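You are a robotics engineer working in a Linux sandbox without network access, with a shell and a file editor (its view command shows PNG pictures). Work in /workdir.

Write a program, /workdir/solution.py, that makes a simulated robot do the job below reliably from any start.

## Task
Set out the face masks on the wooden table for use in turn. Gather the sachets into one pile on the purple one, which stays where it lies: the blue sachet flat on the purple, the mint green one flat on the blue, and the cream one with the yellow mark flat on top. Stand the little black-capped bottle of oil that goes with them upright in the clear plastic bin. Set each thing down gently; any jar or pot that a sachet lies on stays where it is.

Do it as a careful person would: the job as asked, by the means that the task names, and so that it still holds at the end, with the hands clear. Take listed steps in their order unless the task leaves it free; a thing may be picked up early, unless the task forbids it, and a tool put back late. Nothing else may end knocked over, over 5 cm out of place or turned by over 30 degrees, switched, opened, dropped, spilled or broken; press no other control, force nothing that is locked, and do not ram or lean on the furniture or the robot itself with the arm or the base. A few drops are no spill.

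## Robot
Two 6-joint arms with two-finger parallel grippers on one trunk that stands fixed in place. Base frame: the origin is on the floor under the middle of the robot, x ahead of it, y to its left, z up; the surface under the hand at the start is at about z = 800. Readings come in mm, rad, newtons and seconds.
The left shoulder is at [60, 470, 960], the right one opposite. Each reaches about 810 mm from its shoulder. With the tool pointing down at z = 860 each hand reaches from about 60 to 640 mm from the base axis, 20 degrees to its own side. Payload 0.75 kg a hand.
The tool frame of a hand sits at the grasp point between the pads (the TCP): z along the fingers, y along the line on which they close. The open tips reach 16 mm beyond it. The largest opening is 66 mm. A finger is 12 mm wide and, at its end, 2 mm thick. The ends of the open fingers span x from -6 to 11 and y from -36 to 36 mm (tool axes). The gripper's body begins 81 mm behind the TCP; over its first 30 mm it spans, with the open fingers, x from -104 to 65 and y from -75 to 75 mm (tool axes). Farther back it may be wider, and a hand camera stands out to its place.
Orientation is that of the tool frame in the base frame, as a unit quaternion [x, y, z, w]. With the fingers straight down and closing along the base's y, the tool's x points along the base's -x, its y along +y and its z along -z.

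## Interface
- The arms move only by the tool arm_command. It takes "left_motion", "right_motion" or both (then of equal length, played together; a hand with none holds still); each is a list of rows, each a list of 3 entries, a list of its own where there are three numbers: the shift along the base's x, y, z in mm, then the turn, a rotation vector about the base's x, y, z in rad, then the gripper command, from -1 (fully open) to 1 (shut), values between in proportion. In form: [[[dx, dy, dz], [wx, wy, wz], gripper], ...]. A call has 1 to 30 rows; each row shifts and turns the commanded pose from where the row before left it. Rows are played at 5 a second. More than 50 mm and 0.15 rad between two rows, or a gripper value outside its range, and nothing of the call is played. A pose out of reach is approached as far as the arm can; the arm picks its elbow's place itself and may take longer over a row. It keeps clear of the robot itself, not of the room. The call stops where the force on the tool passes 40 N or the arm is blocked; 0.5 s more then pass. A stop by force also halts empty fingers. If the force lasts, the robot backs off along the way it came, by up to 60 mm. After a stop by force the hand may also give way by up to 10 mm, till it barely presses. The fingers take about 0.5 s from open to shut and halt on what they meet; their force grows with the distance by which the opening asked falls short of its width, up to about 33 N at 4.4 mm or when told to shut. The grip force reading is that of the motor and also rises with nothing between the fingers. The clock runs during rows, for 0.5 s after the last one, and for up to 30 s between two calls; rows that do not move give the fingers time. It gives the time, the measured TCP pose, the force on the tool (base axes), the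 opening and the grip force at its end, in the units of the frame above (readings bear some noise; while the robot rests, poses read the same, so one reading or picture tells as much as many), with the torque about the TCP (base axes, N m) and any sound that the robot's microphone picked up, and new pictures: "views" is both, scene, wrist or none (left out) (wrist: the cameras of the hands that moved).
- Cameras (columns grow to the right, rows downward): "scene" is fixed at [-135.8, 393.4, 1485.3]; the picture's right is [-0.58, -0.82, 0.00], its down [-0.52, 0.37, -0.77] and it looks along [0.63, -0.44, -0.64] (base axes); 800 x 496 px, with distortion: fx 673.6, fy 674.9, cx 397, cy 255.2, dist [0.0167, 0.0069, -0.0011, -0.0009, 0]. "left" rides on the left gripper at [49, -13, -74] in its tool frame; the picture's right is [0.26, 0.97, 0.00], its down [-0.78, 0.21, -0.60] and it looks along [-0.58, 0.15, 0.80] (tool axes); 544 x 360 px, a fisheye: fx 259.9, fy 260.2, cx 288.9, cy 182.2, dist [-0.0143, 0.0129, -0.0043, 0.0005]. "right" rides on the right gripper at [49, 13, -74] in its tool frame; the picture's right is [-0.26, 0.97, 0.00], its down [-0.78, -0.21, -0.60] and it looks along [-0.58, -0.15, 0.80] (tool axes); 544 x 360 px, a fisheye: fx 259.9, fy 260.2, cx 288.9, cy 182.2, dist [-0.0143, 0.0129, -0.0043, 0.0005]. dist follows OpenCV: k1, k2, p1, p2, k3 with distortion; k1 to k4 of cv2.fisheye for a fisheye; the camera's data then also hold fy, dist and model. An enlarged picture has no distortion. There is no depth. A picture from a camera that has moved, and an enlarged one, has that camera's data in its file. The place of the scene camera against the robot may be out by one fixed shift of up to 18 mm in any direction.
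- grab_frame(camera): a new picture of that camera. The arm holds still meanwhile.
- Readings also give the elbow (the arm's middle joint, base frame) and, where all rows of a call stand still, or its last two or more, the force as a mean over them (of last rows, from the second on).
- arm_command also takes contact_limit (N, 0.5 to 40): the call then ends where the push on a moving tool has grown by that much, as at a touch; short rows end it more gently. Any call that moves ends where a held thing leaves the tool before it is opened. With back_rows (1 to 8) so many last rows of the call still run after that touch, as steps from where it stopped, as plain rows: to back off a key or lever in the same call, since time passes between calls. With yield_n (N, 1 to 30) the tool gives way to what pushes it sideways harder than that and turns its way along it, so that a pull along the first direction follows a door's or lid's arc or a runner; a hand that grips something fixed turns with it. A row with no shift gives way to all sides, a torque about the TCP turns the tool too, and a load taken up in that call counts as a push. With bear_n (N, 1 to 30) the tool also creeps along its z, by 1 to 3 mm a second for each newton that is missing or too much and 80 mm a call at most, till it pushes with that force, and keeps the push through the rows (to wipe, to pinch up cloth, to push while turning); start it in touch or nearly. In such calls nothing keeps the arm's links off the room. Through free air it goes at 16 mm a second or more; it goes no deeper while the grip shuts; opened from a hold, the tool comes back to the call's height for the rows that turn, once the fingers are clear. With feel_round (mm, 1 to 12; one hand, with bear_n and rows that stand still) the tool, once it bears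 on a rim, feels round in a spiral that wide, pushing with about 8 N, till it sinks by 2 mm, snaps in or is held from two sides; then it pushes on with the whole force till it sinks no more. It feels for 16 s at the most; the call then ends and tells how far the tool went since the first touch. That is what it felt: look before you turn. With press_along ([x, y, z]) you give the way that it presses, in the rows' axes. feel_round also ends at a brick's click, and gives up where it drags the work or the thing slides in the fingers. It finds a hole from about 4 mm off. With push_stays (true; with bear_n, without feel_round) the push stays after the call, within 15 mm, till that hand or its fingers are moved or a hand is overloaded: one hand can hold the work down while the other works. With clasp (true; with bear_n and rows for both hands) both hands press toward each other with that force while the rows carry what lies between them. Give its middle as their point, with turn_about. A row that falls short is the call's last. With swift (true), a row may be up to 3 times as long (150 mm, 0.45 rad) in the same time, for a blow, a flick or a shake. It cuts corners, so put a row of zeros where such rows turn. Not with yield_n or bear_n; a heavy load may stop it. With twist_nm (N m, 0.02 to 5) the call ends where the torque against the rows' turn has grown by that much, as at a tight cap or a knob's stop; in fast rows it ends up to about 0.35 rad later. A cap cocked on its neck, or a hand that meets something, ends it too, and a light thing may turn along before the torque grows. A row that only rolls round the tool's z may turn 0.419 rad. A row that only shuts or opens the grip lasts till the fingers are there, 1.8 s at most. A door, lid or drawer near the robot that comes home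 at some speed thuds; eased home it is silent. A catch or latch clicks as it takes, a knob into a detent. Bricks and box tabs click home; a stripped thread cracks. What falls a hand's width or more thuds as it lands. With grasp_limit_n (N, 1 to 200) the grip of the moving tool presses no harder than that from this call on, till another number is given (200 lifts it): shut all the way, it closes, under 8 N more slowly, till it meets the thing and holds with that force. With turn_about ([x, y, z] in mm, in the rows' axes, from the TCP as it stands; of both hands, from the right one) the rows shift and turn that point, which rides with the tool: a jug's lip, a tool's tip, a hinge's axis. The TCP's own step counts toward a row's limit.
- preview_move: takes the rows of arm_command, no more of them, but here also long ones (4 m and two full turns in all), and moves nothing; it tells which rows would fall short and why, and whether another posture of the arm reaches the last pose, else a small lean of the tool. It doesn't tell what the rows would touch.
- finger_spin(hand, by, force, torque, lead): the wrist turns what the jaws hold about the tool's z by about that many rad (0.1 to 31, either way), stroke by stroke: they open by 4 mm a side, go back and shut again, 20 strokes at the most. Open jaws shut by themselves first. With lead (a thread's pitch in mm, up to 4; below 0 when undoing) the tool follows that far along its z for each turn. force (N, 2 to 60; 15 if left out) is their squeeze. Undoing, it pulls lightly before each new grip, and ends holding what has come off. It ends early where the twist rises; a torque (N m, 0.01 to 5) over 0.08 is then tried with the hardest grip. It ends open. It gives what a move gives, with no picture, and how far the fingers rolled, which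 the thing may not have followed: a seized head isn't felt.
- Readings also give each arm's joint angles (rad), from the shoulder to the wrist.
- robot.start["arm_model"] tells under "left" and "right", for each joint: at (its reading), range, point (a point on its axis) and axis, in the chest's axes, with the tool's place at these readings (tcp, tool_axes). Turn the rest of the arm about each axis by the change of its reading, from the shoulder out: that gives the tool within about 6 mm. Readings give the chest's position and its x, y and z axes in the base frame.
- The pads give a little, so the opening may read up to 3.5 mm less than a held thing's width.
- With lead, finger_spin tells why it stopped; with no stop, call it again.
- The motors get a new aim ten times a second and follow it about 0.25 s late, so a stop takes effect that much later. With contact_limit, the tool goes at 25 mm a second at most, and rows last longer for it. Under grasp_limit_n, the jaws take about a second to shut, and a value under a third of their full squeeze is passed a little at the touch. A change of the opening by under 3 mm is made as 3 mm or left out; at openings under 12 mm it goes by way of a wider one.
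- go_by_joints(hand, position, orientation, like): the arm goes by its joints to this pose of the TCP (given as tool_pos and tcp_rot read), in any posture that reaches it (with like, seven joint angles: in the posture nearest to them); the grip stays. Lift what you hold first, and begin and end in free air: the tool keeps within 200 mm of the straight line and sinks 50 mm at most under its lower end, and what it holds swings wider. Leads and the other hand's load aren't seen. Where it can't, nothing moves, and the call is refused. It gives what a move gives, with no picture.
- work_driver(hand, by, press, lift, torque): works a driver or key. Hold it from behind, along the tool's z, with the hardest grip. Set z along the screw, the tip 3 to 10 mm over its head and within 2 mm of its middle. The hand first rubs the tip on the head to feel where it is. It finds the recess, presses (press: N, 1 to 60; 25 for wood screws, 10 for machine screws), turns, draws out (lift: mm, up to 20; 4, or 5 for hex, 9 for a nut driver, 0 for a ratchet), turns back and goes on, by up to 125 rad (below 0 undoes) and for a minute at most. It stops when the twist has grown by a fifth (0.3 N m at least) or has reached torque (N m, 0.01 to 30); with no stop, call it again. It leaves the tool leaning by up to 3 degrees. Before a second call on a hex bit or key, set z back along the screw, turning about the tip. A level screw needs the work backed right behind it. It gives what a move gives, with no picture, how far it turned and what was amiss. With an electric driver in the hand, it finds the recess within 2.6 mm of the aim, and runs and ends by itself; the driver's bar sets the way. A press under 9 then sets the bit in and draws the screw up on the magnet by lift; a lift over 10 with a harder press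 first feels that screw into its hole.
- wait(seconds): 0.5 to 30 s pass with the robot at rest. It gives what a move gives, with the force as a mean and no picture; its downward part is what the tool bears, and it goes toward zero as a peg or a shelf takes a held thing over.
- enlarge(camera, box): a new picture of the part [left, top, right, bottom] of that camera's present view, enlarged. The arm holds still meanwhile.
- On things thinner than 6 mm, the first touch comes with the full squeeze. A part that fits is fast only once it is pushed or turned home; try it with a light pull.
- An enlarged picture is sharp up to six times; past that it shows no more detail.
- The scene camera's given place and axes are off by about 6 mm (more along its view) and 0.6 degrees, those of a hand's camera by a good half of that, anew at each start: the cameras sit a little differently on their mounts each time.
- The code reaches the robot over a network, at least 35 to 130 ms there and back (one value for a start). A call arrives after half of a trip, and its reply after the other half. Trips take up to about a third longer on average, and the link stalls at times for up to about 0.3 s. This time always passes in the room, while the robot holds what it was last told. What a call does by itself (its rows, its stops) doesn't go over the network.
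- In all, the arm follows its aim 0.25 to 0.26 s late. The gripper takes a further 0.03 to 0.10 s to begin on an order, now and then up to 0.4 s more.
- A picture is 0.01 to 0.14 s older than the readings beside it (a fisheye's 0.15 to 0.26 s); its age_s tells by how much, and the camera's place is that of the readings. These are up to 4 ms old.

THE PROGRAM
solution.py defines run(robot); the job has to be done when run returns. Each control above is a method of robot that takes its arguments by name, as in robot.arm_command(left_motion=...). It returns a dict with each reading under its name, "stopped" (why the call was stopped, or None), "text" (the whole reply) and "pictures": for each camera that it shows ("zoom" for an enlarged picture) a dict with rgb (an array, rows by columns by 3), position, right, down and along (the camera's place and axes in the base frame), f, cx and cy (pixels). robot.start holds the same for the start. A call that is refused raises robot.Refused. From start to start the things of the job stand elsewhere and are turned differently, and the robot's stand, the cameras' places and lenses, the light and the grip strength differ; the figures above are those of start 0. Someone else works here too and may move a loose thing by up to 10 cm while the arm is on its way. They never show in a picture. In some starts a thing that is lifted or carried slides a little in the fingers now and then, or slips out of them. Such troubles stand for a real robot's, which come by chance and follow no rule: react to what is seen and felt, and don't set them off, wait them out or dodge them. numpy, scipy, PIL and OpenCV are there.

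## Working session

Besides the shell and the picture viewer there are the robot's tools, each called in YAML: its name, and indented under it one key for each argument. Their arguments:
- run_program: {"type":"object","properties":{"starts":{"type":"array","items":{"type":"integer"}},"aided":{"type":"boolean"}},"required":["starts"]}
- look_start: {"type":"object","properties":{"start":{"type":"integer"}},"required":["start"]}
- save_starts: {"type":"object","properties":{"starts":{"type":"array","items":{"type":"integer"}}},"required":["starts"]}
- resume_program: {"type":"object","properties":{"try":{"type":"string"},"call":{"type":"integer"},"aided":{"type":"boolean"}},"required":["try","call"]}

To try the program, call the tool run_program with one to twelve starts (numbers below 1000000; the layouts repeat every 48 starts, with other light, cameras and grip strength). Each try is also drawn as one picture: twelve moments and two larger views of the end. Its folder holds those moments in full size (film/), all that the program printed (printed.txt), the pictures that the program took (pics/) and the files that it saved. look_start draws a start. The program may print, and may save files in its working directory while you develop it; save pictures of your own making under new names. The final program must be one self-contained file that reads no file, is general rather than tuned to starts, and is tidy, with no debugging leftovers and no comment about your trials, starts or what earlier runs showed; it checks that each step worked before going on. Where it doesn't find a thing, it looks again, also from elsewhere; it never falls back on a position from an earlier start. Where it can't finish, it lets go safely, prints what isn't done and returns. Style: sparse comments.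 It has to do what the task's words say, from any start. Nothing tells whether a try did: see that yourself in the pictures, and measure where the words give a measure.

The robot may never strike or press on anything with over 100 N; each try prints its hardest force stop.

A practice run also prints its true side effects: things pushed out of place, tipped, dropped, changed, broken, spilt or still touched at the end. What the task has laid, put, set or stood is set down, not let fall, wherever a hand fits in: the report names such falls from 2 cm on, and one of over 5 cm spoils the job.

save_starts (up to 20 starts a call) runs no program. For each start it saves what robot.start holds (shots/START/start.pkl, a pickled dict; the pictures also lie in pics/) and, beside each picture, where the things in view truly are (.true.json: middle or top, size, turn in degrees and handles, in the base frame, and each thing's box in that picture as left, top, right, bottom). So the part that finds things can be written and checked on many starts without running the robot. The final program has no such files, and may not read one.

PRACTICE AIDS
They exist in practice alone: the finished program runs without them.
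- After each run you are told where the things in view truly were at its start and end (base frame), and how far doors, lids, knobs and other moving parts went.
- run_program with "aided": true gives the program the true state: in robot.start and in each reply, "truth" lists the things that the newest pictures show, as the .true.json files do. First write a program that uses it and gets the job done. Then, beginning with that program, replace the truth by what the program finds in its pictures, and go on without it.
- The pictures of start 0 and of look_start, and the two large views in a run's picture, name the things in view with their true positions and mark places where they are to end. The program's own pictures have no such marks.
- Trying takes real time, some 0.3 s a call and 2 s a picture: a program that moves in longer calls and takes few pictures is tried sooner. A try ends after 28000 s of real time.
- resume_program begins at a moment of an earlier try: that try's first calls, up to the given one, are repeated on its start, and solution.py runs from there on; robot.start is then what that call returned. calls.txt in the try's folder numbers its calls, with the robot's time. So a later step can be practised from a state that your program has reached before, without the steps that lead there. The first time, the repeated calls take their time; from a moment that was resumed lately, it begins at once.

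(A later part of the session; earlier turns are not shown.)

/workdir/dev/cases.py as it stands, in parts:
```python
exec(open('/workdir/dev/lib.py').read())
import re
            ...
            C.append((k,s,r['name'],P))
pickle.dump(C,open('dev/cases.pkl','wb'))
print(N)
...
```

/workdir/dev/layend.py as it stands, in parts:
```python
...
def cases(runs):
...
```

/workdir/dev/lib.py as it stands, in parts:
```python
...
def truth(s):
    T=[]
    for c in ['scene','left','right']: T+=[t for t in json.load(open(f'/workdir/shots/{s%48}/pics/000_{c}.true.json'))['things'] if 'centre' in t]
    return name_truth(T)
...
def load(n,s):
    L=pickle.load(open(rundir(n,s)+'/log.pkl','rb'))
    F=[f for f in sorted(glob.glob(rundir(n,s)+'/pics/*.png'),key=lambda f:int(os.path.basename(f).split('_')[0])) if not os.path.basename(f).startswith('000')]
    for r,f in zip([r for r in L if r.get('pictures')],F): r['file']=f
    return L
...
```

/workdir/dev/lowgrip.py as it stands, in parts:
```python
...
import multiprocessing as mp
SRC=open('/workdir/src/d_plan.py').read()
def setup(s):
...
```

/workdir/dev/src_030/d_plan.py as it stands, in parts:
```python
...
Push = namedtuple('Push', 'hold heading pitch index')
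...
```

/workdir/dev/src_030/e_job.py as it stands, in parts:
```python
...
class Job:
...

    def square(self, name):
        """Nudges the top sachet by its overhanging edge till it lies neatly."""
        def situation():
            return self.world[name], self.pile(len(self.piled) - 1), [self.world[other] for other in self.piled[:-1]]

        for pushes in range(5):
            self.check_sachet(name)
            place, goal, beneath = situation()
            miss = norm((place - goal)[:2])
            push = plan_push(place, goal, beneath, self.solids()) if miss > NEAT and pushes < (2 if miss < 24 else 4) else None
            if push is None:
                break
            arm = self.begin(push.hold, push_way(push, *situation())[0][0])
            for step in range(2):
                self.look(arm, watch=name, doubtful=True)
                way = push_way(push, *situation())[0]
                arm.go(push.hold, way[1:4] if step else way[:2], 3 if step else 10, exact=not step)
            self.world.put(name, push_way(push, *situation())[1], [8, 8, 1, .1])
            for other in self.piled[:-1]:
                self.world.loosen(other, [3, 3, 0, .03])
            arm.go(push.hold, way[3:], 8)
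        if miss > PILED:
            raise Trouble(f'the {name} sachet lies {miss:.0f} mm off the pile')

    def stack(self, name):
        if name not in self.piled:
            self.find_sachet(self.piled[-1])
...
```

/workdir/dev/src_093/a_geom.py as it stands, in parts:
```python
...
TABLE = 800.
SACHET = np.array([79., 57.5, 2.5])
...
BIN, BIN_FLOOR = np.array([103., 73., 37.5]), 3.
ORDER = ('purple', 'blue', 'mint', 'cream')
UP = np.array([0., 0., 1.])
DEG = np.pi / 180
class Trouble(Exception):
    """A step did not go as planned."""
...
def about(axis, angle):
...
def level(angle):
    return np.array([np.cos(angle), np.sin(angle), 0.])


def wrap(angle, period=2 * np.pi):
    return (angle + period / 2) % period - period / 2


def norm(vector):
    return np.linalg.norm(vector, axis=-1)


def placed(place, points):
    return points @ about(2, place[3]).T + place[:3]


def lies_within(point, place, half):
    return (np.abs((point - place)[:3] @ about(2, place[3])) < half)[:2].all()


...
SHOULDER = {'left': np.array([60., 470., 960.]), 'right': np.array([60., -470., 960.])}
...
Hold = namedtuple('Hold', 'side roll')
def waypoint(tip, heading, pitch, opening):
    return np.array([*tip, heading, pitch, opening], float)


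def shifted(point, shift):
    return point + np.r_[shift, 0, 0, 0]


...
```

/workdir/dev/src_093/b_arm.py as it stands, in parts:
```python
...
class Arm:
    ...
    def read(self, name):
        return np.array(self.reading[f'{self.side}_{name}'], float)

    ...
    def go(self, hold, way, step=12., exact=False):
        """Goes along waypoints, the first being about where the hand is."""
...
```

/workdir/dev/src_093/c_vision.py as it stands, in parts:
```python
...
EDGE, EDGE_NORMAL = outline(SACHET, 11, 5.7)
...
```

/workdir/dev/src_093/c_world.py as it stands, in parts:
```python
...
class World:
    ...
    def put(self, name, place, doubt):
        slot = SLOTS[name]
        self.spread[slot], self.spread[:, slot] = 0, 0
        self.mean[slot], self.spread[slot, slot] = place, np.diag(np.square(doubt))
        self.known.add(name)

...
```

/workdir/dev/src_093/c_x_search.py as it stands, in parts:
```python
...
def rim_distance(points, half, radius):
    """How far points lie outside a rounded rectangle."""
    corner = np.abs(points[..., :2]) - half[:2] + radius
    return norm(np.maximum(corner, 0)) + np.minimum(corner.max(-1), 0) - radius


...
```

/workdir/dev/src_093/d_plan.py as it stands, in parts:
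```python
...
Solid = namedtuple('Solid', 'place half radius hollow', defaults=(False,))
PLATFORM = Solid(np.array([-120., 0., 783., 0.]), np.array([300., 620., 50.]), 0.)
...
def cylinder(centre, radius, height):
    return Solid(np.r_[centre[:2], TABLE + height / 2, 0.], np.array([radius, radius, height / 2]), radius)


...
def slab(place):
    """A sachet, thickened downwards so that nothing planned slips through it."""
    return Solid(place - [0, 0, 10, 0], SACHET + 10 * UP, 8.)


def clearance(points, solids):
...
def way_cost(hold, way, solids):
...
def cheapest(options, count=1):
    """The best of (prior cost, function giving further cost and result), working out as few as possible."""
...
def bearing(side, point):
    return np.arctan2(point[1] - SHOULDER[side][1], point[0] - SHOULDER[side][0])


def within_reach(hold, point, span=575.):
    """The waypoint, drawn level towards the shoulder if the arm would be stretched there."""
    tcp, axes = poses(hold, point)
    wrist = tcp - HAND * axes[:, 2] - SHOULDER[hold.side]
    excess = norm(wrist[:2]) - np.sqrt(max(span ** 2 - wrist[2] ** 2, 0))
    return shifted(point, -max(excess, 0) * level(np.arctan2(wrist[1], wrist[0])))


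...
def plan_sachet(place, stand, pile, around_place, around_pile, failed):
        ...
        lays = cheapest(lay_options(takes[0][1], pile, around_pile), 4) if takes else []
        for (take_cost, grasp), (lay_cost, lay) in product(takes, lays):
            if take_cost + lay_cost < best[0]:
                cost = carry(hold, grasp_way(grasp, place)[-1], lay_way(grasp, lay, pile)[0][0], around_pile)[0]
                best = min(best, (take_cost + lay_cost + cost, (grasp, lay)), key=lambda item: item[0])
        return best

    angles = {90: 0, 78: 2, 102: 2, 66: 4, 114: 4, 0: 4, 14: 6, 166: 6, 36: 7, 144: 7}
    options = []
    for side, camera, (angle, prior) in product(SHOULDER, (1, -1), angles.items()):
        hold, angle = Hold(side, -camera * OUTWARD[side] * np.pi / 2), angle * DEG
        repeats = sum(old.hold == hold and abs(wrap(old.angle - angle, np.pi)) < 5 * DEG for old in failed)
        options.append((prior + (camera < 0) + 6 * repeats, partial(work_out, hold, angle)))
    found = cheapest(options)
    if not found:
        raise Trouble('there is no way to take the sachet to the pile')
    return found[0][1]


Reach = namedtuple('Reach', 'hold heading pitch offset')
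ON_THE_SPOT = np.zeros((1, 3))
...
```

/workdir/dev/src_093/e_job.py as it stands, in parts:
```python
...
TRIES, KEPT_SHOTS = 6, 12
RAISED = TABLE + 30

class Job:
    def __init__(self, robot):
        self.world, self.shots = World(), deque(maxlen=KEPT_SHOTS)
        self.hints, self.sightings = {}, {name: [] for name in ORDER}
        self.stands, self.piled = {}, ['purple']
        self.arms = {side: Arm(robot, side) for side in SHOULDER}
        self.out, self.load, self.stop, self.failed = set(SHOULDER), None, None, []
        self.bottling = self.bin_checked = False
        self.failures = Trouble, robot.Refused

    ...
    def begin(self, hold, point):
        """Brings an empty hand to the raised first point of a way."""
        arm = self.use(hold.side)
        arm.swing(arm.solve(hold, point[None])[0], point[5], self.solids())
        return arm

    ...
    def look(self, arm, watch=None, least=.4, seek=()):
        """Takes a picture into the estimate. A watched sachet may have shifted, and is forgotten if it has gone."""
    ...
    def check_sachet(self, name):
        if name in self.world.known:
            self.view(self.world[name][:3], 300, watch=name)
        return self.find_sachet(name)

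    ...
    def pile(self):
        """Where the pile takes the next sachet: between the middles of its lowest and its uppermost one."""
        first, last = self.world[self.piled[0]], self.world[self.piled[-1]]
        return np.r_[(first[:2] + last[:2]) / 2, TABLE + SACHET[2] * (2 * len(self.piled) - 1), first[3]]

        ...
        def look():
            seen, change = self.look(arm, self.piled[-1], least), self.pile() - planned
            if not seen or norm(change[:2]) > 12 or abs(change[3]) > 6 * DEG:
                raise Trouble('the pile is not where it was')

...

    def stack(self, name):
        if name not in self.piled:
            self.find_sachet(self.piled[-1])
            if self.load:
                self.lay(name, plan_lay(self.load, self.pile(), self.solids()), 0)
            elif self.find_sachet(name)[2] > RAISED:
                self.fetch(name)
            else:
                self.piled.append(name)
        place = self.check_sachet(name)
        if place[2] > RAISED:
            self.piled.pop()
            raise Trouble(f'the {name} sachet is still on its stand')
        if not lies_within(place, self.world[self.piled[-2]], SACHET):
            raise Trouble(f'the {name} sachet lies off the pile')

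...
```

```bash
cd /workdir && cat > /tmp/p.py <<'E'
import re
def sub(f,a,b):
    s=open(f).read(); assert s.count(a)==1,(f,a,s.count(a)); open(f,'w').write(s.replace(a,b))
sub('src/d_plan.py',"Reach = namedtuple('Reach',",'''Push = namedtuple('Push', 'hold heading pitch spot stroke outcome')
FINGERTIP, RUN_UP, GYRATION = 9., 14., 70.


def push_way(push, place):
    """Waypoints that set the fingertips down beside a laid sachet (0 to 2), push its edge and leave it."""
    tip = placed(place, push.spot)
    rise = tip[2] - TABLE - 1.5 - 6 * np.cos(push.pitch)
    tip += rise * (level(push.heading) / np.tan(push.pitch) - UP)
    first, stroke = waypoint(tip, push.heading, push.pitch, 5), about(2, place[3]) @ push.stroke
    clear = shifted(first, stroke * (1 - 10 / norm(stroke)))
    return np.array([within_reach(push.hold, shifted(first, 150 * UP)), shifted(first, 40 * UP), first,
                     shifted(first, stroke), clear, shifted(clear, 40 * UP),
                     within_reach(push.hold, shifted(clear, 150 * UP))])


def strokes(place, goal, beneath, solids):
    """Pushes on a sachet's edge that spare those beneath: the cost, spot, stroke and outcome, best first."""
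    found, wanted = [], (goal - place)[:3] * [1, 1, 0] @ about(2, place[3])
    for (point, normal), slant in product(zip(EDGE[::2], EDGE_NORMAL[::2]), (0, -.45, .45)):
        along = -about(2, slant) @ normal
        drift = (GYRATION ** 2 * along + point * (point @ along)) / (GYRATION ** 2 + point @ point)
        spin, touch, best = np.cross(point, drift)[2] / GYRATION ** 2, point + FINGERTIP * normal, []
        for length in np.arange(-RUN_UP, drift @ wanted / (drift @ drift), 2):
            tip = placed(place, touch + length * along)
            if any(rim_distance((tip - other[:3]) @ about(2, other[3]), SACHET, 8) < FINGERTIP for other in beneath):
                break
            if length > 5:
                outcome = np.r_[placed(place, length * drift), place[3] + length * spin]
                if clearance(placed(outcome, EDGE), solids) < 1:
                    break
                cost = norm(wanted - length * drift) + 20 * abs(length * spin) + 3 * abs(slant)
                best = [(cost, touch - RUN_UP * along, (RUN_UP + length) * along, outcome)]
        found += best
    return sorted(found, key=lambda item: item[0])


def plan_push(place, goal, beneath, solids):
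    """A push that brings a laid sachet nearer to a goal, if one is worth the trouble."""
    def work_out(push):
        return way_cost(push.hold, push_way(push, place), solids) / 2, push

    found = cheapest([(cost + abs(aside) / 30 + (85 - pitch) / 12,
                       partial(work_out, Push(Hold(side, 0), bearing(side, place) + aside * DEG, pitch * DEG, *stroke)))
                      for (cost, *stroke), side, aside, pitch in product(
                          strokes(place, goal, beneath, solids)[:12], SHOULDER, range(-60, 61, 20), (85, 72, 60, 50, 40))])
    return found[0][1] if found and found[0][0] < norm((goal - place)[:2]) + 8 else None


Reach = namedtuple('Reach',''')
sub('src/e_job.py',"""    def stack(self, name):
""",'''    def square(self, name):
        """Pushes the uppermost sachet home by its edge if it juts out far from the pile."""
        def way():
            return push_way(push, self.world[name])

        while self.pushed.count(name) < 2:
            place, beneath = self.world[name], [self.world[other] for other in self.piled[:-1]]
            goal = (beneath[0] + beneath[-1]) / 2
            push = norm((place - goal)[:2]) > JUT and plan_push(place, goal, beneath, self.solids())
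            if not push:
                return
            self.pushed.append(name)
            arm = self.begin(push.hold, way()[0])
            if not self.look(arm, name, .25) or norm((self.world[name] - place)[:2]) > 8:
                raise Trouble(f'the {name} sachet is not where it was')
            arm.go(push.hold, way()[:2], exact=True)
            self.look(arm)
            path = way()
            self.world.put(name, push.outcome, [12, 12, 1, .15])
            arm.go(push.hold, path[1:3], 6, exact=True)
            arm.go(push.hold, path[2:5], 4)
            arm.go(push.hold, path[4:], 10)
            self.check_sachet(name)

    def stack(self, name):
''')
sub('src/e_job.py',"""        place = self.check_sachet(name)
        if place[2] > RAISED:
            self.piled.pop()
            raise Trouble(f'the {name} sachet is still on its stand')
        if not lies_within(place, ""","""        if self.check_sachet(name)[2] > RAISED:
            self.piled.pop()
            raise Trouble(f'the {name} sachet is still on its stand')
        self.square(name)
        if not lies_within(self.world[name], """)
sub('src/e_job.py',"self.stands, self.piled = {}, ['purple']","self.stands, self.piled, self.pushed = {}, ['purple'], []")
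sub('src/e_job.py',"RAISED = TABLE + 30","RAISED, JUT = TABLE + 30, 18.")
E
python /tmp/p.py && cat > dev/spy_push.py <<'E'


JUT=11.
def _tr():
    return sorted({tuple(map(int,t['centre'])) for t in TAP.truth or [] if t['name']=='face mask sachet' and 'centre' in t and t['centre'][2]<830},key=lambda c:c[2])
_pp=plan_push
def plan_push(place,goal,*a):
    r=_pp(place,goal,*a)
    print('\n PUSH off',(place-goal)[:2].round(),_tr(),r and (r.hold.side[0],'h%d p%d len%d dir%d'%(r.heading/DEG,r.pitch/DEG,norm(r.stroke)-RUN_UP,wrap(np.arctan2(*r.stroke[1::-1])+place[3]-r.heading)/DEG),(r.outcome-goal)[:2].round()),'#%d'%TAP.n,end=' '); return r
_sq=Job.square
def _square(self,name):
    n=len(self.pushed); _sq(self,name)
    if len(self.pushed)>n: print('\n AFTER',(self.world[name]-(self.world['purple']+self.world[self.piled[-2]])/2)[:2].round(),_tr(),'#%d'%TAP.n,end=' ')
Job.square=_square
Job.stand_bottle=lambda self: None
E
cat > dev/tpush.py <<'E'
exec(open('/workdir/dev/lib.py').read())
for k,s,n,P in pickle.load(open('dev/cases.pkl','rb')):
    j=ORDER.index(n); goal=(P['purple']+P[ORDER[j-1]])/2; o=norm((P[n]-goal)[:2])
    if o<18: continue
    W=truth(s)
    solids=[PLATFORM,cylinder(P['bottle'],16,83),Solid(P['bin'],BIN,16.)]+[slab(W[q]) for q in ORDER[j+1:]]+[cylinder(W[q],37,W[q][2]-802.5) for q in ORDER[1:]]
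    t=time.time(); f=plan_push(P[n],goal,[P[q] for q in ORDER[:j]],solids)
    print(k,s%48,n,'off',round(o),'|',f and (f.hold.side,round(f.pitch/DEG),round(norm(f.stroke)-RUN_UP),'left',round(norm((f.outcome-goal)[:2])),'cost',round(way_cost(f.hold,push_way(f,P[n]),solids))),'%.1fs'%(time.time()-t))
E
python dev/tpush.py; dev/mk.sh dev/spy.py dev/spy_push.py
```

```text
47 41 blue off 20 | ('right', 72, 20, 'left', 1, 'cost', 5) 0.1s
47 45 blue off 31 | ('left', 60, 26, 'left', 12, 'cost', 5) 0.4s
48 23 cream off 23 | None 0.6s
48 25 blue off 19 | ('left', 72, 24, 'left', 0, 'cost', 5) 0.6s
50 1 blue off 19 | ('left', 85, 18, 'left', 1, 'cost', 6) 0.4s
50 1 mint off 27 | ('left', 72, 14, 'left', 18, 'cost', 1) 0.1s
50 4 blue off 37 | None 0.4s
50 6 blue off 19 | ('left', 72, 20, 'left', 4, 'cost', 1) 0.1s
50 10 blue off 27 | ('left', 40, 34, 'left', 2, 'cost', 7) 0.3s
50 41 blue off 25 | ('right', 72, 24, 'left', 2, 'cost', 7) 0.3s
56 0 blue off 41 | ('left', 50, 34, 'left', 9, 'cost', 0) 0.1s
56 0 mint off 27 | ('left', 50, 18, 'left', 19, 'cost', 1) 0.2s
59 21 blue off 21 | ('left', 40, 20, 'left', 5, 'cost', 2) 0.2s
59 46 blue off 28 | ('left', 40, 24, 'left', 5, 'cost', 3) 0.2s
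60 32 blue off 28 | None 0.3s
60 21 blue off 22 | ('left', 40, 20, 'left', 4, 'cost', 6) 0.2s
60 46 blue off 25 | ('left', 50, 20, 'left', 5, 'cost', 4) 0.2s
60 0 blue off 42 | ('left', 50, 34, 'left', 9, 'cost', 0) 0.2s
61 39 blue off 24 | ('left', 85, 32, 'left', 2, 'cost', 5) 0.1s
61 1 blue off 28 | ('left', 72, 26, 'left', 2, 'cost', 10) 0.9s
61 46 blue off 28 | ('left', 50, 22, 'left', 7, 'cost', 4) 0.2s
62 41 blue off 22 | ('right', 72, 22, 'left', 1, 'cost', 6) 0.2s
69 0 blue off 26 | ('left', 60, 26, 'left', 5, 'cost', 2) 0.2s
69 20 blue off 24 | ('left', 85, 26, 'left', 6, 'cost', 0) 0.1s
70 0 blue off 26 | ('left', 72, 26, 'left', 2, 'cost', 4) 0.1s
70 0 blue off 21 | ('left', 72, 20, 'left', 2, 'cost', 3) 0.1s
70 0 blue off 24 | ('left', 72, 24, 'left', 1, 'cost', 5) 0.1s
70 0 blue off 36 | ('left', 50, 28, 'left', 8, 'cost', 0) 0.1s
70 0 blue off 26 | ('left', 60, 24, 'left', 3, 'cost', 0) 0.1s
70 0 blue off 33 | ('left', 60, 34, 'left', 4, 'cost', 6) 0.2s
70 0 blue off 35 | ('left', 50, 34, 'left', 2, 'cost', 0) 0.1s
71 0 blue off 27 | ('left', 60, 26, 'left', 1, 'cost', 0) 0.1s
71 0 mint off 20 | ('left', 60, 18, 'left', 3, 'cost', 1) 0.1s
71 0 blue off 27 | ('left', 60, 26, 'left', 2, 'cost', 0) 0.2s
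71 0 mint off 23 | ('left', 60, 22, 'left', 2, 'cost', 0) 0.1s
71 0 blue off 25 | ('left', 60, 24, 'left', 2, 'cost', 0) 0.1s
71 0 mint off 23 | ('left', 60, 24, 'left', 0, 'cost', 0) 0.1s
71 0 blue off 20 | ('left', 60, 20, 'left', 2, 'cost', 0) 0.1s
88 10 blue off 20 | ('left', 40, 22, 'left', 4, 'cost', 5) 0.3s
88 11 blue off 23 | ('left', 85, 22, 'left', 1, 'cost', 11) 0.3s
92 12 blue off 20 | ('right', 50, 18, 'left', 10, 'cost', 12) 0.6s
92 12 mint off 18 | ('left', 50, 16, 'left', 7, 'cost', 4) 0.3s
92 20 mint off 26 | ('left', 72, 48, 'left', 1, 'cost', 2) 0.1s
92 12 mint off 25 | ('right', 50, 14, 'left', 14, 'cost', 15) 0.6s
92 20 blue off 18 | ('left', 85, 20, 'left', 2, 'cost', 0) 0.1s
```

run_program:
  starts: [580,582,588,599,606,620,622,864]
  aided: true

```text
start 580: the program ran to its end; ended at 236 s after 134 calls; force stops 0; side effects: none; picture: runs/097_start580/film.png
truly, at the start (base frame, mm): oil dropper bottle middle [450.0, 66.0, 840.0], turned -90.0 degrees; face mask sachet middle [420.0, -74.0, 897.0], turned -90.0 degrees; face mask sachet middle [615.0, 119.0, 802.0], turned 141.0 degrees; face mask sachet middle [630.0, 276.0, 855.0], turned -90.0 degrees; face mask sachet middle [430.0, 206.0, 855.0], turned -90.0 degrees; cotton bud pot middle [420.0, -74.0, 847.0], turned -90.0 degrees; lid middle [450.0, 66.0, 874.0], turned -90.0 degrees; clay mask jar middle [430.0, 206.0, 825.0], turned -90.0 degrees; clear organiser bin middle [564.0, -148.0, 837.0], turned -175.0 degrees
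truly, at the end (base frame, mm): oil dropper bottle middle [450.0, 66.0, 840.0], turned -90.0 degrees; clear organiser bin top [564.0, -148.0, 803.0], turned -175.0 degrees; face mask sachet middle [632.0, 99.0, 807.0]; face mask sachet middle [615.0, 119.0, 802.0], turned 141.0 degrees; face mask sachet middle [623.0, 106.0, 811.0]; face mask sachet middle [619.0, 104.0, 815.0]; dial middle [0.0, -770.0, 868.0], turned to 0.0 degrees (shut 0.0, open 355.0); lid middle [430.0, 203.0, 848.0], turned -90.0 degrees
truly, parts that move: dial turns from 0 (shut) to 355 (open) degrees: 0 at the start, 0 to 0 on the way, 0 at the end
views 5
bl lu f102 p20 w2.0/3 w1.3/1 >-2 p47/48 s0 o20 (5 -5 t5) 
 PUSH off [ 18. -20.] [(615, 119, 802), (632, 98, 807)] None #58 
mi lu f90 p24 w2.0/3 w1.8/0 >-62 p47/48 s0 (2 -2 t-4) 
cr lu f90 p20 w1.1/1 w1.8/0 >-52 p47/48 s0 (6 -5 t-2) Done: the sachets are piled and the bottle stands in the bin.
M238

start 582: the program ran to its end; ended at 264 s after 138 calls; force stops 0; side effects: none; picture: runs/097_start582/film.png
truly, at the start (base frame, mm): oil dropper bottle middle [400.0, 124.0, 840.0], turned -90.0 degrees; clear organiser bin top [517.0, -167.0, 803.0], turned 3.0 degrees; face mask sachet middle [370.0, -16.0, 897.0], turned -90.0 degrees; face mask sachet middle [535.0, 188.0, 802.0], turned 83.0 degrees; face mask sachet middle [580.0, 334.0, 855.0], turned -90.0 degrees; face mask sachet middle [380.0, 264.0, 855.0], turned -90.0 degrees; cotton bud pot middle [370.0, -16.0, 847.0], turned -90.0 degrees; lid middle [400.0, 124.0, 874.0], turned -90.0 degrees; clear organiser bin middle [517.0, -167.0, 837.0], turned 3.0 degrees; clay mask jar middle [380.0, 264.0, 825.0], turned -90.0 degrees
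truly, at the end (base frame, mm): oil dropper bottle middle [400.0, 124.0, 840.0], turned -90.0 degrees; clear organiser bin top [517.0, -167.0, 803.0], turned 3.0 degrees; face mask sachet middle [540.0, 183.0, 807.0]; face mask sachet middle [535.0, 188.0, 802.0], turned 83.0 degrees; face mask sachet middle [553.0, 186.0, 811.0]; face mask sachet middle [544.0, 189.0, 815.0]; lid middle [380.0, 264.0, 848.0], turned -90.0 degrees; clay mask jar middle [380.0, 264.0, 825.0], turned -90.0 degrees; lid middle [580.0, 333.0, 848.0], turned -90.0 degrees; dial middle [-50.0, -720.0, 868.0], turned to 0.0 degrees (shut 0.0, open 355.0)
truly, parts that move: dial turns from 0 (shut) to 355 (open) degrees: 0 at the start, 0 to 0 on the way, 0 at the end
views 5
bl ld f0 p20 w1.5/0 >+39 p57/58 s0 o12 (5 6 t3) 
mi lu f114 p20 w1.3/1 w2.0/3 >-71 p38/39 s0 o12 (1 3 t16) 
 PUSH off [15.  0.] [(535, 188, 802), (540, 184, 807), (553, 186, 811)] ('l', 'h-30 p59 len14 dir-138', array([2., 1.])) #84 <mi0.03 wnan?87>Setback: the mint sachet is not where it was
@87 (0 3 t16) 
 PUSH off [15.  0.] [(535, 188, 802), (540, 184, 807), (553, 186, 811)] ('l', 'h-30 p59 len14 dir-138', array([2., 1.])) #93 <mi0.00 wnan?96>Setback: the mint sachet is not where it was
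@96 (0 2 t16) 
cr lu f90 p20 w1.8/1 w2.0/1 >-71 p38/68 s0 (-2 1 t0) Done: the sachets are piled and the bottle stands in the bin.
M245

start 588: the program ran to its end; ended at 313 s after 163 calls; force stops 0; side effects: none; picture: runs/097_start588/film.png
truly, at the start (base frame, mm): oil dropper bottle middle [400.0, -8.0, 840.0], turned -90.0 degrees; clear organiser bin top [521.0, -216.0, 803.0], turned -11.0 degrees; face mask sachet middle [370.0, -148.0, 897.0], turned -90.0 degrees; face mask sachet middle [520.0, 44.0, 802.0], turned 174.0 degrees; face mask sachet middle [580.0, 202.0, 855.0], turned -90.0 degrees; face mask sachet middle [380.0, 132.0, 855.0], turned -90.0 degrees; cotton bud pot middle [370.0, -148.0, 847.0], turned -90.0 degrees; clay mask jar middle [380.0, 132.0, 825.0], turned -90.0 degrees; lid middle [400.0, -8.0, 874.0], turned -90.0 degrees; face cream jar middle [580.0, 202.0, 825.0], turned -90.0 degrees; clear organiser bin middle [521.0, -216.0, 837.0], turned -11.0 degrees
truly, at the end (base frame, mm): oil dropper bottle middle [400.0, -8.0, 840.0], turned -90.0 degrees; clear organiser bin top [521.0, -216.0, 803.0], turned -11.0 degrees; face mask sachet middle [547.0, 54.0, 806.0]; face mask sachet middle [520.0, 44.0, 802.0], turned 174.0 degrees; face mask sachet middle [548.0, 36.0, 810.0]; face mask sachet middle [533.0, 38.0, 814.0]
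views 5
bl ru f90 p20 w1.9/1 w1.9/1 >+47 p47/48 s0 o20 (1 -3 t-4) 
 PUSH off [23. -1.] [(520, 44, 802), (543, 42, 807)] ('r', 'h25 p40 len20 dir132', array([5., 8.])) #53 <bl0.00 wnan?56>Setback: the blue sachet is not where it was
@56 (1 -3 t-4) 
 PUSH off [23. -1.] [(520, 44, 802), (543, 42, 807)] None #62 
mi lu f90 p20 w1.7/0 w1.9/0 >-72 p38/39 s0 o20 (5 -2 t3) 
 PUSH off [ 14. -19.] [(520, 44, 802), (544, 42, 807), (547, 25, 810)] ('r', 'h4 p72 len8 dir106', array([ 13., -12.])) #98 (1 0 t0) 
 PUSH off [ 14. -15.] [(520, 44, 802), (545, 48, 807), (547, 30, 810)] ('r', 'h4 p72 len8 dir102', array([15., -9.])) #113 (-5 3 t-5) 
 AFTER [15. -8.] [(520, 44, 802), (547, 54, 807), (548, 36, 810)] #127 
cr lu f90 p20 w1.4/0 w1.2/1 >-72 p38/39 s0 (1 -1 t-1) Done: the sachets are piled and the bottle stands in the bin.
M242

start 599: the program ran to its end; ended at 258 s after 134 calls; force stops 0; side effects: none; picture: runs/097_start599/film.png
truly, at the start (base frame, mm): oil dropper bottle middle [348.0, -10.0, 840.0], turned -90.0 degrees; clear organiser bin top [519.0, -202.0, 803.0], turned 160.0 degrees; face mask sachet middle [318.0, -150.0, 897.0], turned -90.0 degrees; face mask sachet middle [577.0, 31.0, 802.0], turned -48.0 degrees; face mask sachet middle [528.0, 200.0, 855.0], turned -90.0 degrees; face mask sachet middle [328.0, 130.0, 855.0], turned -90.0 degrees; lid middle [348.0, -10.0, 874.0], turned -90.0 degrees; cotton bud pot middle [318.0, -150.0, 847.0], turned -90.0 degrees; clear organiser bin middle [519.0, -202.0, 837.0], turned 160.0 degrees
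truly, at the end (base frame, mm): oil dropper bottle middle [348.0, -10.0, 840.0], turned -90.0 degrees; clear organiser bin top [519.0, -202.0, 803.0], turned 160.0 degrees; face mask sachet middle [574.0, 29.0, 807.0]; face mask sachet middle [577.0, 31.0, 802.0], turned -48.0 degrees; face mask sachet middle [568.0, 32.0, 811.0]; face mask sachet middle [572.0, 26.0, 815.0]
views 8
bl rd f0 p20 w2.2/1 >+24 p38/39 s0 (-5 -1 t0) 
mi lu f90 p20 w2.0/1 w2.0/2 >-50 p47/48 s0 (-6 -4 t-4) 
cr lu f90 p20 w1.4/1 w2.0/0 >-20 p47/48 s0 (1 -5 t0) Done: the sachets are piled and the bottle stands in the bin.
M242

start 606: the program ran to its end; ended at 290 s after 159 calls; force stops 0; side effects: none; picture: runs/097_start606/film.png
truly, at the start (base frame, mm): oil dropper bottle middle [343.0, -10.0, 840.0], turned -90.0 degrees; clear organiser bin top [486.0, -213.0, 803.0], turned 97.0 degrees; face mask sachet middle [313.0, -150.0, 897.0], turned -90.0 degrees; face mask sachet middle [531.0, -26.0, 802.0], turned 76.0 degrees; face mask sachet middle [523.0, 200.0, 855.0], turned -90.0 degrees; face mask sachet middle [323.0, 130.0, 855.0], turned -90.0 degrees; lid middle [343.0, -10.0, 874.0], turned -90.0 degrees; cotton bud pot middle [313.0, -150.0, 847.0], turned -90.0 degrees; clay mask jar middle [323.0, 130.0, 825.0], turned -90.0 degrees; clear organiser bin middle [486.0, -213.0, 837.0], turned 97.0 degrees; face cream jar middle [523.0, 200.0, 825.0], turned -90.0 degrees
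truly, at the end (base frame, mm): oil dropper bottle middle [343.0, -10.0, 840.0], turned -90.0 degrees; clear organiser bin top [486.0, -213.0, 803.0], turned 97.0 degrees; face mask sachet middle [524.0, -23.0, 807.0]; face mask sachet middle [531.0, -26.0, 802.0], turned 76.0 degrees; face mask sachet middle [528.0, -16.0, 811.0]; face mask sachet middle [527.0, -17.0, 814.0]
views 7
bl ru f90 p20 w1.4/1 w1.4/0 >+12 p57/58 s0 ~57 (-12 6 t4) 
 PUSH off [-13.   3.] [(531, -26, 802), (519, -22, 807)] ('l', 'h-26 p85 len18 dir42', array([0., 1.])) #64 <bl0.25 wnan?68>(-6 8 t-1) 
 AFTER [-8.  6.] [(531, -26, 802), (524, -22, 807)] #80 
mi lu f90 p20 w1.7/0 w1.9/1 >-66 p38/39 s0 (-8 3 t-1) 
cr lu f90 p20 w1.9/0 w1.9/1 >-66 p38/39 s0 (-6 1 t-1) Done: the sachets are piled and the bottle stands in the bin.
M239

start 620: the program ran to its end; ended at 237 s after 125 calls; force stops 0; side effects: none; picture: runs/097_start620/film.png
truly, at the start (base frame, mm): oil dropper bottle middle [450.0, 64.0, 840.0], turned -90.0 degrees; clear organiser bin top [573.0, -103.0, 803.0], turned 161.0 degrees; face mask sachet middle [420.0, -76.0, 897.0], turned -90.0 degrees; face mask sachet middle [648.0, 115.0, 802.0], turned -176.0 degrees; face mask sachet middle [630.0, 274.0, 855.0], turned -90.0 degrees; face mask sachet middle [430.0, 204.0, 855.0], turned -90.0 degrees; cotton bud pot middle [420.0, -76.0, 847.0], turned -90.0 degrees; lid middle [450.0, 64.0, 874.0], turned -90.0 degrees; clear organiser bin middle [573.0, -103.0, 837.0], turned 161.0 degrees; clay mask jar middle [430.0, 204.0, 825.0], turned -90.0 degrees; face cream jar middle [630.0, 274.0, 825.0], turned -90.0 degrees
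truly, at the end (base frame, mm): oil dropper bottle middle [450.0, 64.0, 840.0], turned -90.0 degrees; clear organiser bin top [573.0, -103.0, 803.0], turned 161.0 degrees; face mask sachet middle [654.0, 104.0, 807.0]; face mask sachet middle [648.0, 115.0, 802.0], turned -176.0 degrees; face mask sachet middle [657.0, 111.0, 811.0]; face mask sachet middle [650.0, 110.0, 815.0]; dial middle [0.0, -720.0, 868.0], turned to 0.0 degrees (shut 0.0, open 355.0); kitchen timer middle [0.0, -720.0, 837.0], turned -170.0 degrees; lid middle [430.0, 201.0, 848.0], turned -89.0 degrees
truly, parts that move: dial turns from 0 (shut) to 355 (open) degrees: 0 at the start, 0 to 0 on the way, 0 at the end
views 5
bl lu f102 p20 w1.3/1 w1.1/32 >-1 p47/48 s20 (5 -10 t2) 
mi lu f102 p20 w2.0/3 w2.0/4 >-51 p38/39 s0 o12 (-5 -3 t6) 
cr lu f90 p20 w2.0/3 w1.4/1 >-11 p47/48 s0 (-2 -3 t-1) Done: the sachets are piled and the bottle stands in the bin.
M237

start 622: the program ran to its end; ended at 287 s after 150 calls; force stops 0; side effects: none; picture: runs/097_start622/film.png
truly, at the start (base frame, mm): oil dropper bottle middle [400.0, 101.0, 840.0], turned -90.0 degrees; clear organiser bin top [501.0, -153.0, 803.0], turned 3.0 degrees; face mask sachet middle [370.0, -39.0, 897.0], turned -90.0 degrees; face mask sachet middle [578.0, 159.0, 802.0], turned -180.0 degrees; face mask sachet middle [580.0, 311.0, 855.0], turned -90.0 degrees; face mask sachet middle [380.0, 241.0, 855.0], turned -90.0 degrees; cotton bud pot middle [370.0, -39.0, 847.0], turned -90.0 degrees; lid middle [400.0, 101.0, 874.0], turned -90.0 degrees; clay mask jar middle [380.0, 241.0, 825.0], turned -90.0 degrees; clear organiser bin middle [501.0, -153.0, 837.0], turned 3.0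 degrees; face cream jar middle [580.0, 311.0, 825.0], turned -90.0 degrees
truly, at the end (base frame, mm): oil dropper bottle middle [400.0, 101.0, 840.0], turned -90.0 degrees; clear organiser bin top [501.0, -153.0, 803.0], turned 3.0 degrees; face mask sachet middle [608.0, 146.0, 806.0]; face mask sachet middle [578.0, 159.0, 802.0], turned -180.0 degrees; face mask sachet middle [592.0, 149.0, 811.0]; face mask sachet middle [592.0, 150.0, 815.0]; lid middle [380.0, 239.0, 848.0], turned -90.0 degrees; clay mask jar middle [380.0, 239.0, 825.0], turned -90.0 degrees; dial middle [-50.0, -720.0, 868.0], turned to 0.0 degrees (shut 0.0, open 355.0); lid middle [580.0, 308.0, 848.0], turned -90.0 degrees
truly, parts that move: dial turns from 0 (shut) to 355 (open) degrees: 0 at the start, 0 to 0 on the way, 0 at the end
views 5
bl lu f102 p20 w1.6/1 w2.0/1 >-1 p57/58 s0 o20 (12 4 t11) 
 PUSH off [ 26. -11.] [(578, 159, 802), (604, 148, 806)] ('l', 'h-10 p40 len26 dir163', array([ 2., -0.])) #59 <bl0.00 wnan?62>Setback: the blue sachet is not where it was
@62 (12 3 t12) 
 PUSH off [ 26. -11.] [(578, 159, 802), (604, 148, 806)] ('l', 'h-10 p40 len26 dir163', array([ 2., -0.])) #68 <bl0.00 wnan?71>Setback: the blue sachet is not where it was
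@71 (12 4 t11) 
mi lu f90 p20 w1.0/1 w1.4/0 >-1 p57/58 s0 (9 -4 t-1) 
cr lu f90 p20 w1.0/1 w1.4/0 >-1 p57/58 s0 (2 -4 t1) Done: the sachets are piled and the bottle stands in the bin.
M243

start 864: the program ran to its end; ended at 307 s after 160 calls; force stops 0; side effects: none; picture: runs/097_start864/film.png
truly, at the start (base frame, mm): oil dropper bottle middle [400.0, 64.0, 840.0], turned -90.0 degrees; clear organiser bin top [521.0, -115.0, 803.0], turned -176.0 degrees; face mask sachet middle [370.0, -76.0, 897.0], turned -90.0 degrees; face mask sachet middle [520.0, 162.0, 802.0], turned 96.0 degrees; face mask sachet middle [580.0, 274.0, 855.0], turned -90.0 degrees; face mask sachet middle [380.0, 204.0, 855.0], turned -90.0 degrees; cotton bud pot middle [370.0, -76.0, 847.0], turned -90.0 degrees; lid middle [400.0, 64.0, 874.0], turned -90.0 degrees; clear organiser bin middle [521.0, -115.0, 837.0], turned -176.0 degrees; clay mask jar middle [380.0, 204.0, 825.0], turned -90.0 degrees
truly, at the end (base frame, mm): oil dropper bottle middle [400.0, 64.0, 840.0], turned -90.0 degrees; clear organiser bin top [521.0, -115.0, 803.0], turned -176.0 degrees; face mask sachet middle [526.0, 161.0, 807.0]; face mask sachet middle [520.0, 162.0, 802.0], turned 96.0 degrees; face mask sachet middle [540.0, 166.0, 811.0]; face mask sachet middle [526.0, 165.0, 815.0]; lid middle [380.0, 204.0, 848.0], turned -90.0 degrees
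views 5
bl ld f0 p20 w2.1/1 Tnan >+46 p57/68 s45 o26 ~43 (7 3 t3) 
 PUSH off [ 12. -17.] [(520, 162, 802), (532, 145, 807)] ('l', 'h-14 p59 len22 dir153', array([ 0., -1.])) #53 (15 21 t-8) 
 AFTER [6. 1.] [(520, 162, 802), (526, 163, 807)] #66 
mi lu f114 p20 w2.1/3 w1.8/1 >-64 p38/68 s0 o20 (3 -4 t3) 
 PUSH off [16.  4.] [(520, 162, 802), (526, 161, 807), (540, 166, 811)] ('l', 'h-32 p59 len20 dir-116', array([1., 1.])) #103 <mi0.00 wnan?106>Setback: the mint sachet is not where it was
@106 (3 -4 t3) 
 PUSH off [16.  4.] [(520, 162, 802), (526, 161, 807), (540, 166, 811)] ('l', 'h-32 p59 len20 dir-116', array([0., 1.])) #112 <mi0.00 wnan?115>Setback: the mint sachet is not where it was
@115 (3 -4 t3) 
cr lu f102 p20 w1.2/1 w1.8/0 >-74 p38/68 s0 (-4 -4 t1) Done: the sachets are piled and the bottle stands in the bin.
M250
```

```bash
cd /workdir && cp dev/final_093.py solution.py
```

```text
(no output)
```

```bash
cd /workdir && cat > /tmp/p.py <<'E'
def sub(f,a,b):
    s=open(f).read(); assert s.count(a)==1,(f,a,s.count(a)); open(f,'w').write(s.replace(a,b))
sub('src/d_plan.py','''    found = cheapest([(cost + abs(aside) / 30 + (85 - pitch) / 12,
                       partial(work_out, Push(Hold(side, 0), bearing(side, place) + aside * DEG, pitch * DEG, *stroke)))
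                      for (cost, *stroke), side, aside, pitch in product(
                          strokes(place, goal, beneath, solids)[:12], SHOULDER, range(-60, 61, 20), (85, 72, 60, 50, 40))])
''','''    options = []
    for (cost, *stroke), side, roll, aside, pitch in product(
            strokes(place, goal, beneath, solids)[:10], SHOULDER, (90, -90), range(-60, 61, 20), (85, 72, 60, 50, 40)):
        push = Push(Hold(side, roll * DEG), bearing(side, place) + aside * DEG, pitch * DEG, *stroke)
        options.append((cost + abs(aside) / 30 + (85 - pitch) / 12, partial(work_out, push)))
    found = cheapest(options)
''')
sub('src/d_plan.py',"TABLE - 1.5 - 6 * np.cos(push.pitch)","TABLE - 1.5 - 4.5 * np.cos(push.pitch)")
E
python /tmp/p.py; python dev/tpush.py | awk '{printf "%s; ", $0} NR%2==0{print ""}'; dev/mk.sh dev/spy.py dev/spy_push.py; sed -i 's/^JUT=11\./JUT=10./' solution.py
```

```text
47 41 blue off 20 | ('right', 72, 20, 'left', 1, 'cost', 0) 0.1s; 47 45 blue off 31 | ('left', 50, 24, 'left', 9, 'cost', 3) 0.6s; 
48 23 cream off 23 | None 0.9s; 48 25 blue off 19 | ('left', 85, 26, 'left', 2, 'cost', 2) 0.4s; 
50 1 blue off 19 | ('left', 85, 18, 'left', 1, 'cost', 7) 0.6s; 50 1 mint off 27 | ('left', 85, 14, 'left', 18, 'cost', 3) 0.2s; 
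50 4 blue off 37 | None 0.6s; 50 6 blue off 19 | ('left', 72, 20, 'left', 4, 'cost', 1) 0.1s; 
50 10 blue off 27 | ('left', 50, 40, 'left', 1, 'cost', 20) 0.6s; 50 41 blue off 25 | ('right', 72, 24, 'left', 2, 'cost', 0) 0.1s; 
56 0 blue off 41 | ('left', 50, 34, 'left', 9, 'cost', 0) 0.2s; 56 0 mint off 27 | ('left', 72, 44, 'left', 8, 'cost', 8) 0.2s; 
59 21 blue off 21 | ('left', 50, 20, 'left', 7, 'cost', 7) 0.5s; 59 46 blue off 28 | ('left', 50, 24, 'left', 5, 'cost', 7) 0.3s; 
60 32 blue off 28 | None 0.5s; 60 21 blue off 22 | ('left', 50, 20, 'left', 6, 'cost', 8) 0.4s; 
60 46 blue off 25 | ('left', 50, 22, 'left', 5, 'cost', 4) 0.3s; 60 0 blue off 42 | ('left', 50, 34, 'left', 9, 'cost', 0) 0.2s; 
61 39 blue off 24 | ('left', 85, 32, 'left', 2, 'cost', 2) 0.1s; 61 1 blue off 28 | ('left', 72, 26, 'left', 2, 'cost', 4) 0.8s; 
61 46 blue off 28 | ('left', 50, 22, 'left', 7, 'cost', 4) 0.3s; 62 41 blue off 22 | ('right', 72, 22, 'left', 1, 'cost', 0) 0.1s; 
69 0 blue off 26 | ('left', 60, 20, 'left', 7, 'cost', 0) 0.3s; 69 20 blue off 24 | ('left', 85, 26, 'left', 6, 'cost', 0) 0.1s; 
70 0 blue off 26 | ('left', 60, 30, 'left', 2, 'cost', 1) 0.5s; 70 0 blue off 21 | ('left', 60, 24, 'left', 2, 'cost', 1) 0.5s; 
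70 0 blue off 24 | ('left', 72, 24, 'left', 1, 'cost', 7) 0.4s; 70 0 blue off 36 | ('left', 50, 28, 'left', 8, 'cost', 0) 0.2s; 
70 0 blue off 26 | ('left', 60, 24, 'left', 3, 'cost', 5) 0.3s; 70 0 blue off 33 | ('left', 60, 32, 'left', 6, 'cost', 0) 0.4s; 
70 0 blue off 35 | ('left', 50, 34, 'left', 2, 'cost', 0) 0.2s; 71 0 blue off 27 | ('left', 72, 26, 'left', 1, 'cost', 10) 0.5s; 
71 0 mint off 20 | ('left', 60, 18, 'left', 3, 'cost', 1) 0.1s; 71 0 blue off 27 | ('left', 60, 30, 'left', 3, 'cost', 1) 0.6s; 
71 0 mint off 23 | ('left', 60, 22, 'left', 2, 'cost', 0) 0.1s; 71 0 blue off 25 | ('left', 60, 24, 'left', 2, 'cost', 0) 0.3s; 
71 0 mint off 23 | ('left', 60, 24, 'left', 0, 'cost', 0) 0.1s; 71 0 blue off 20 | ('left', 60, 22, 'left', 1, 'cost', 1) 0.2s; 
88 10 blue off 20 | ('left', 50, 22, 'left', 4, 'cost', 11) 0.5s; 88 11 blue off 23 | ('left', 85, 22, 'left', 1, 'cost', 4) 0.2s; 
92 12 blue off 20 | ('right', 60, 12, 'left', 8, 'cost', 14) 0.9s; 92 12 mint off 18 | ('left', 50, 20, 'left', 4, 'cost', 3) 0.6s; 
92 20 mint off 26 | ('left', 72, 48, 'left', 1, 'cost', 2) 0.2s; 92 12 mint off 25 | ('right', 72, 22, 'left', 14, 'cost', 8) 1.0s; 
92 20 blue off 18 | ('left', 85, 22, 'left', 1, 'cost', 1) 0.1s; 
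```

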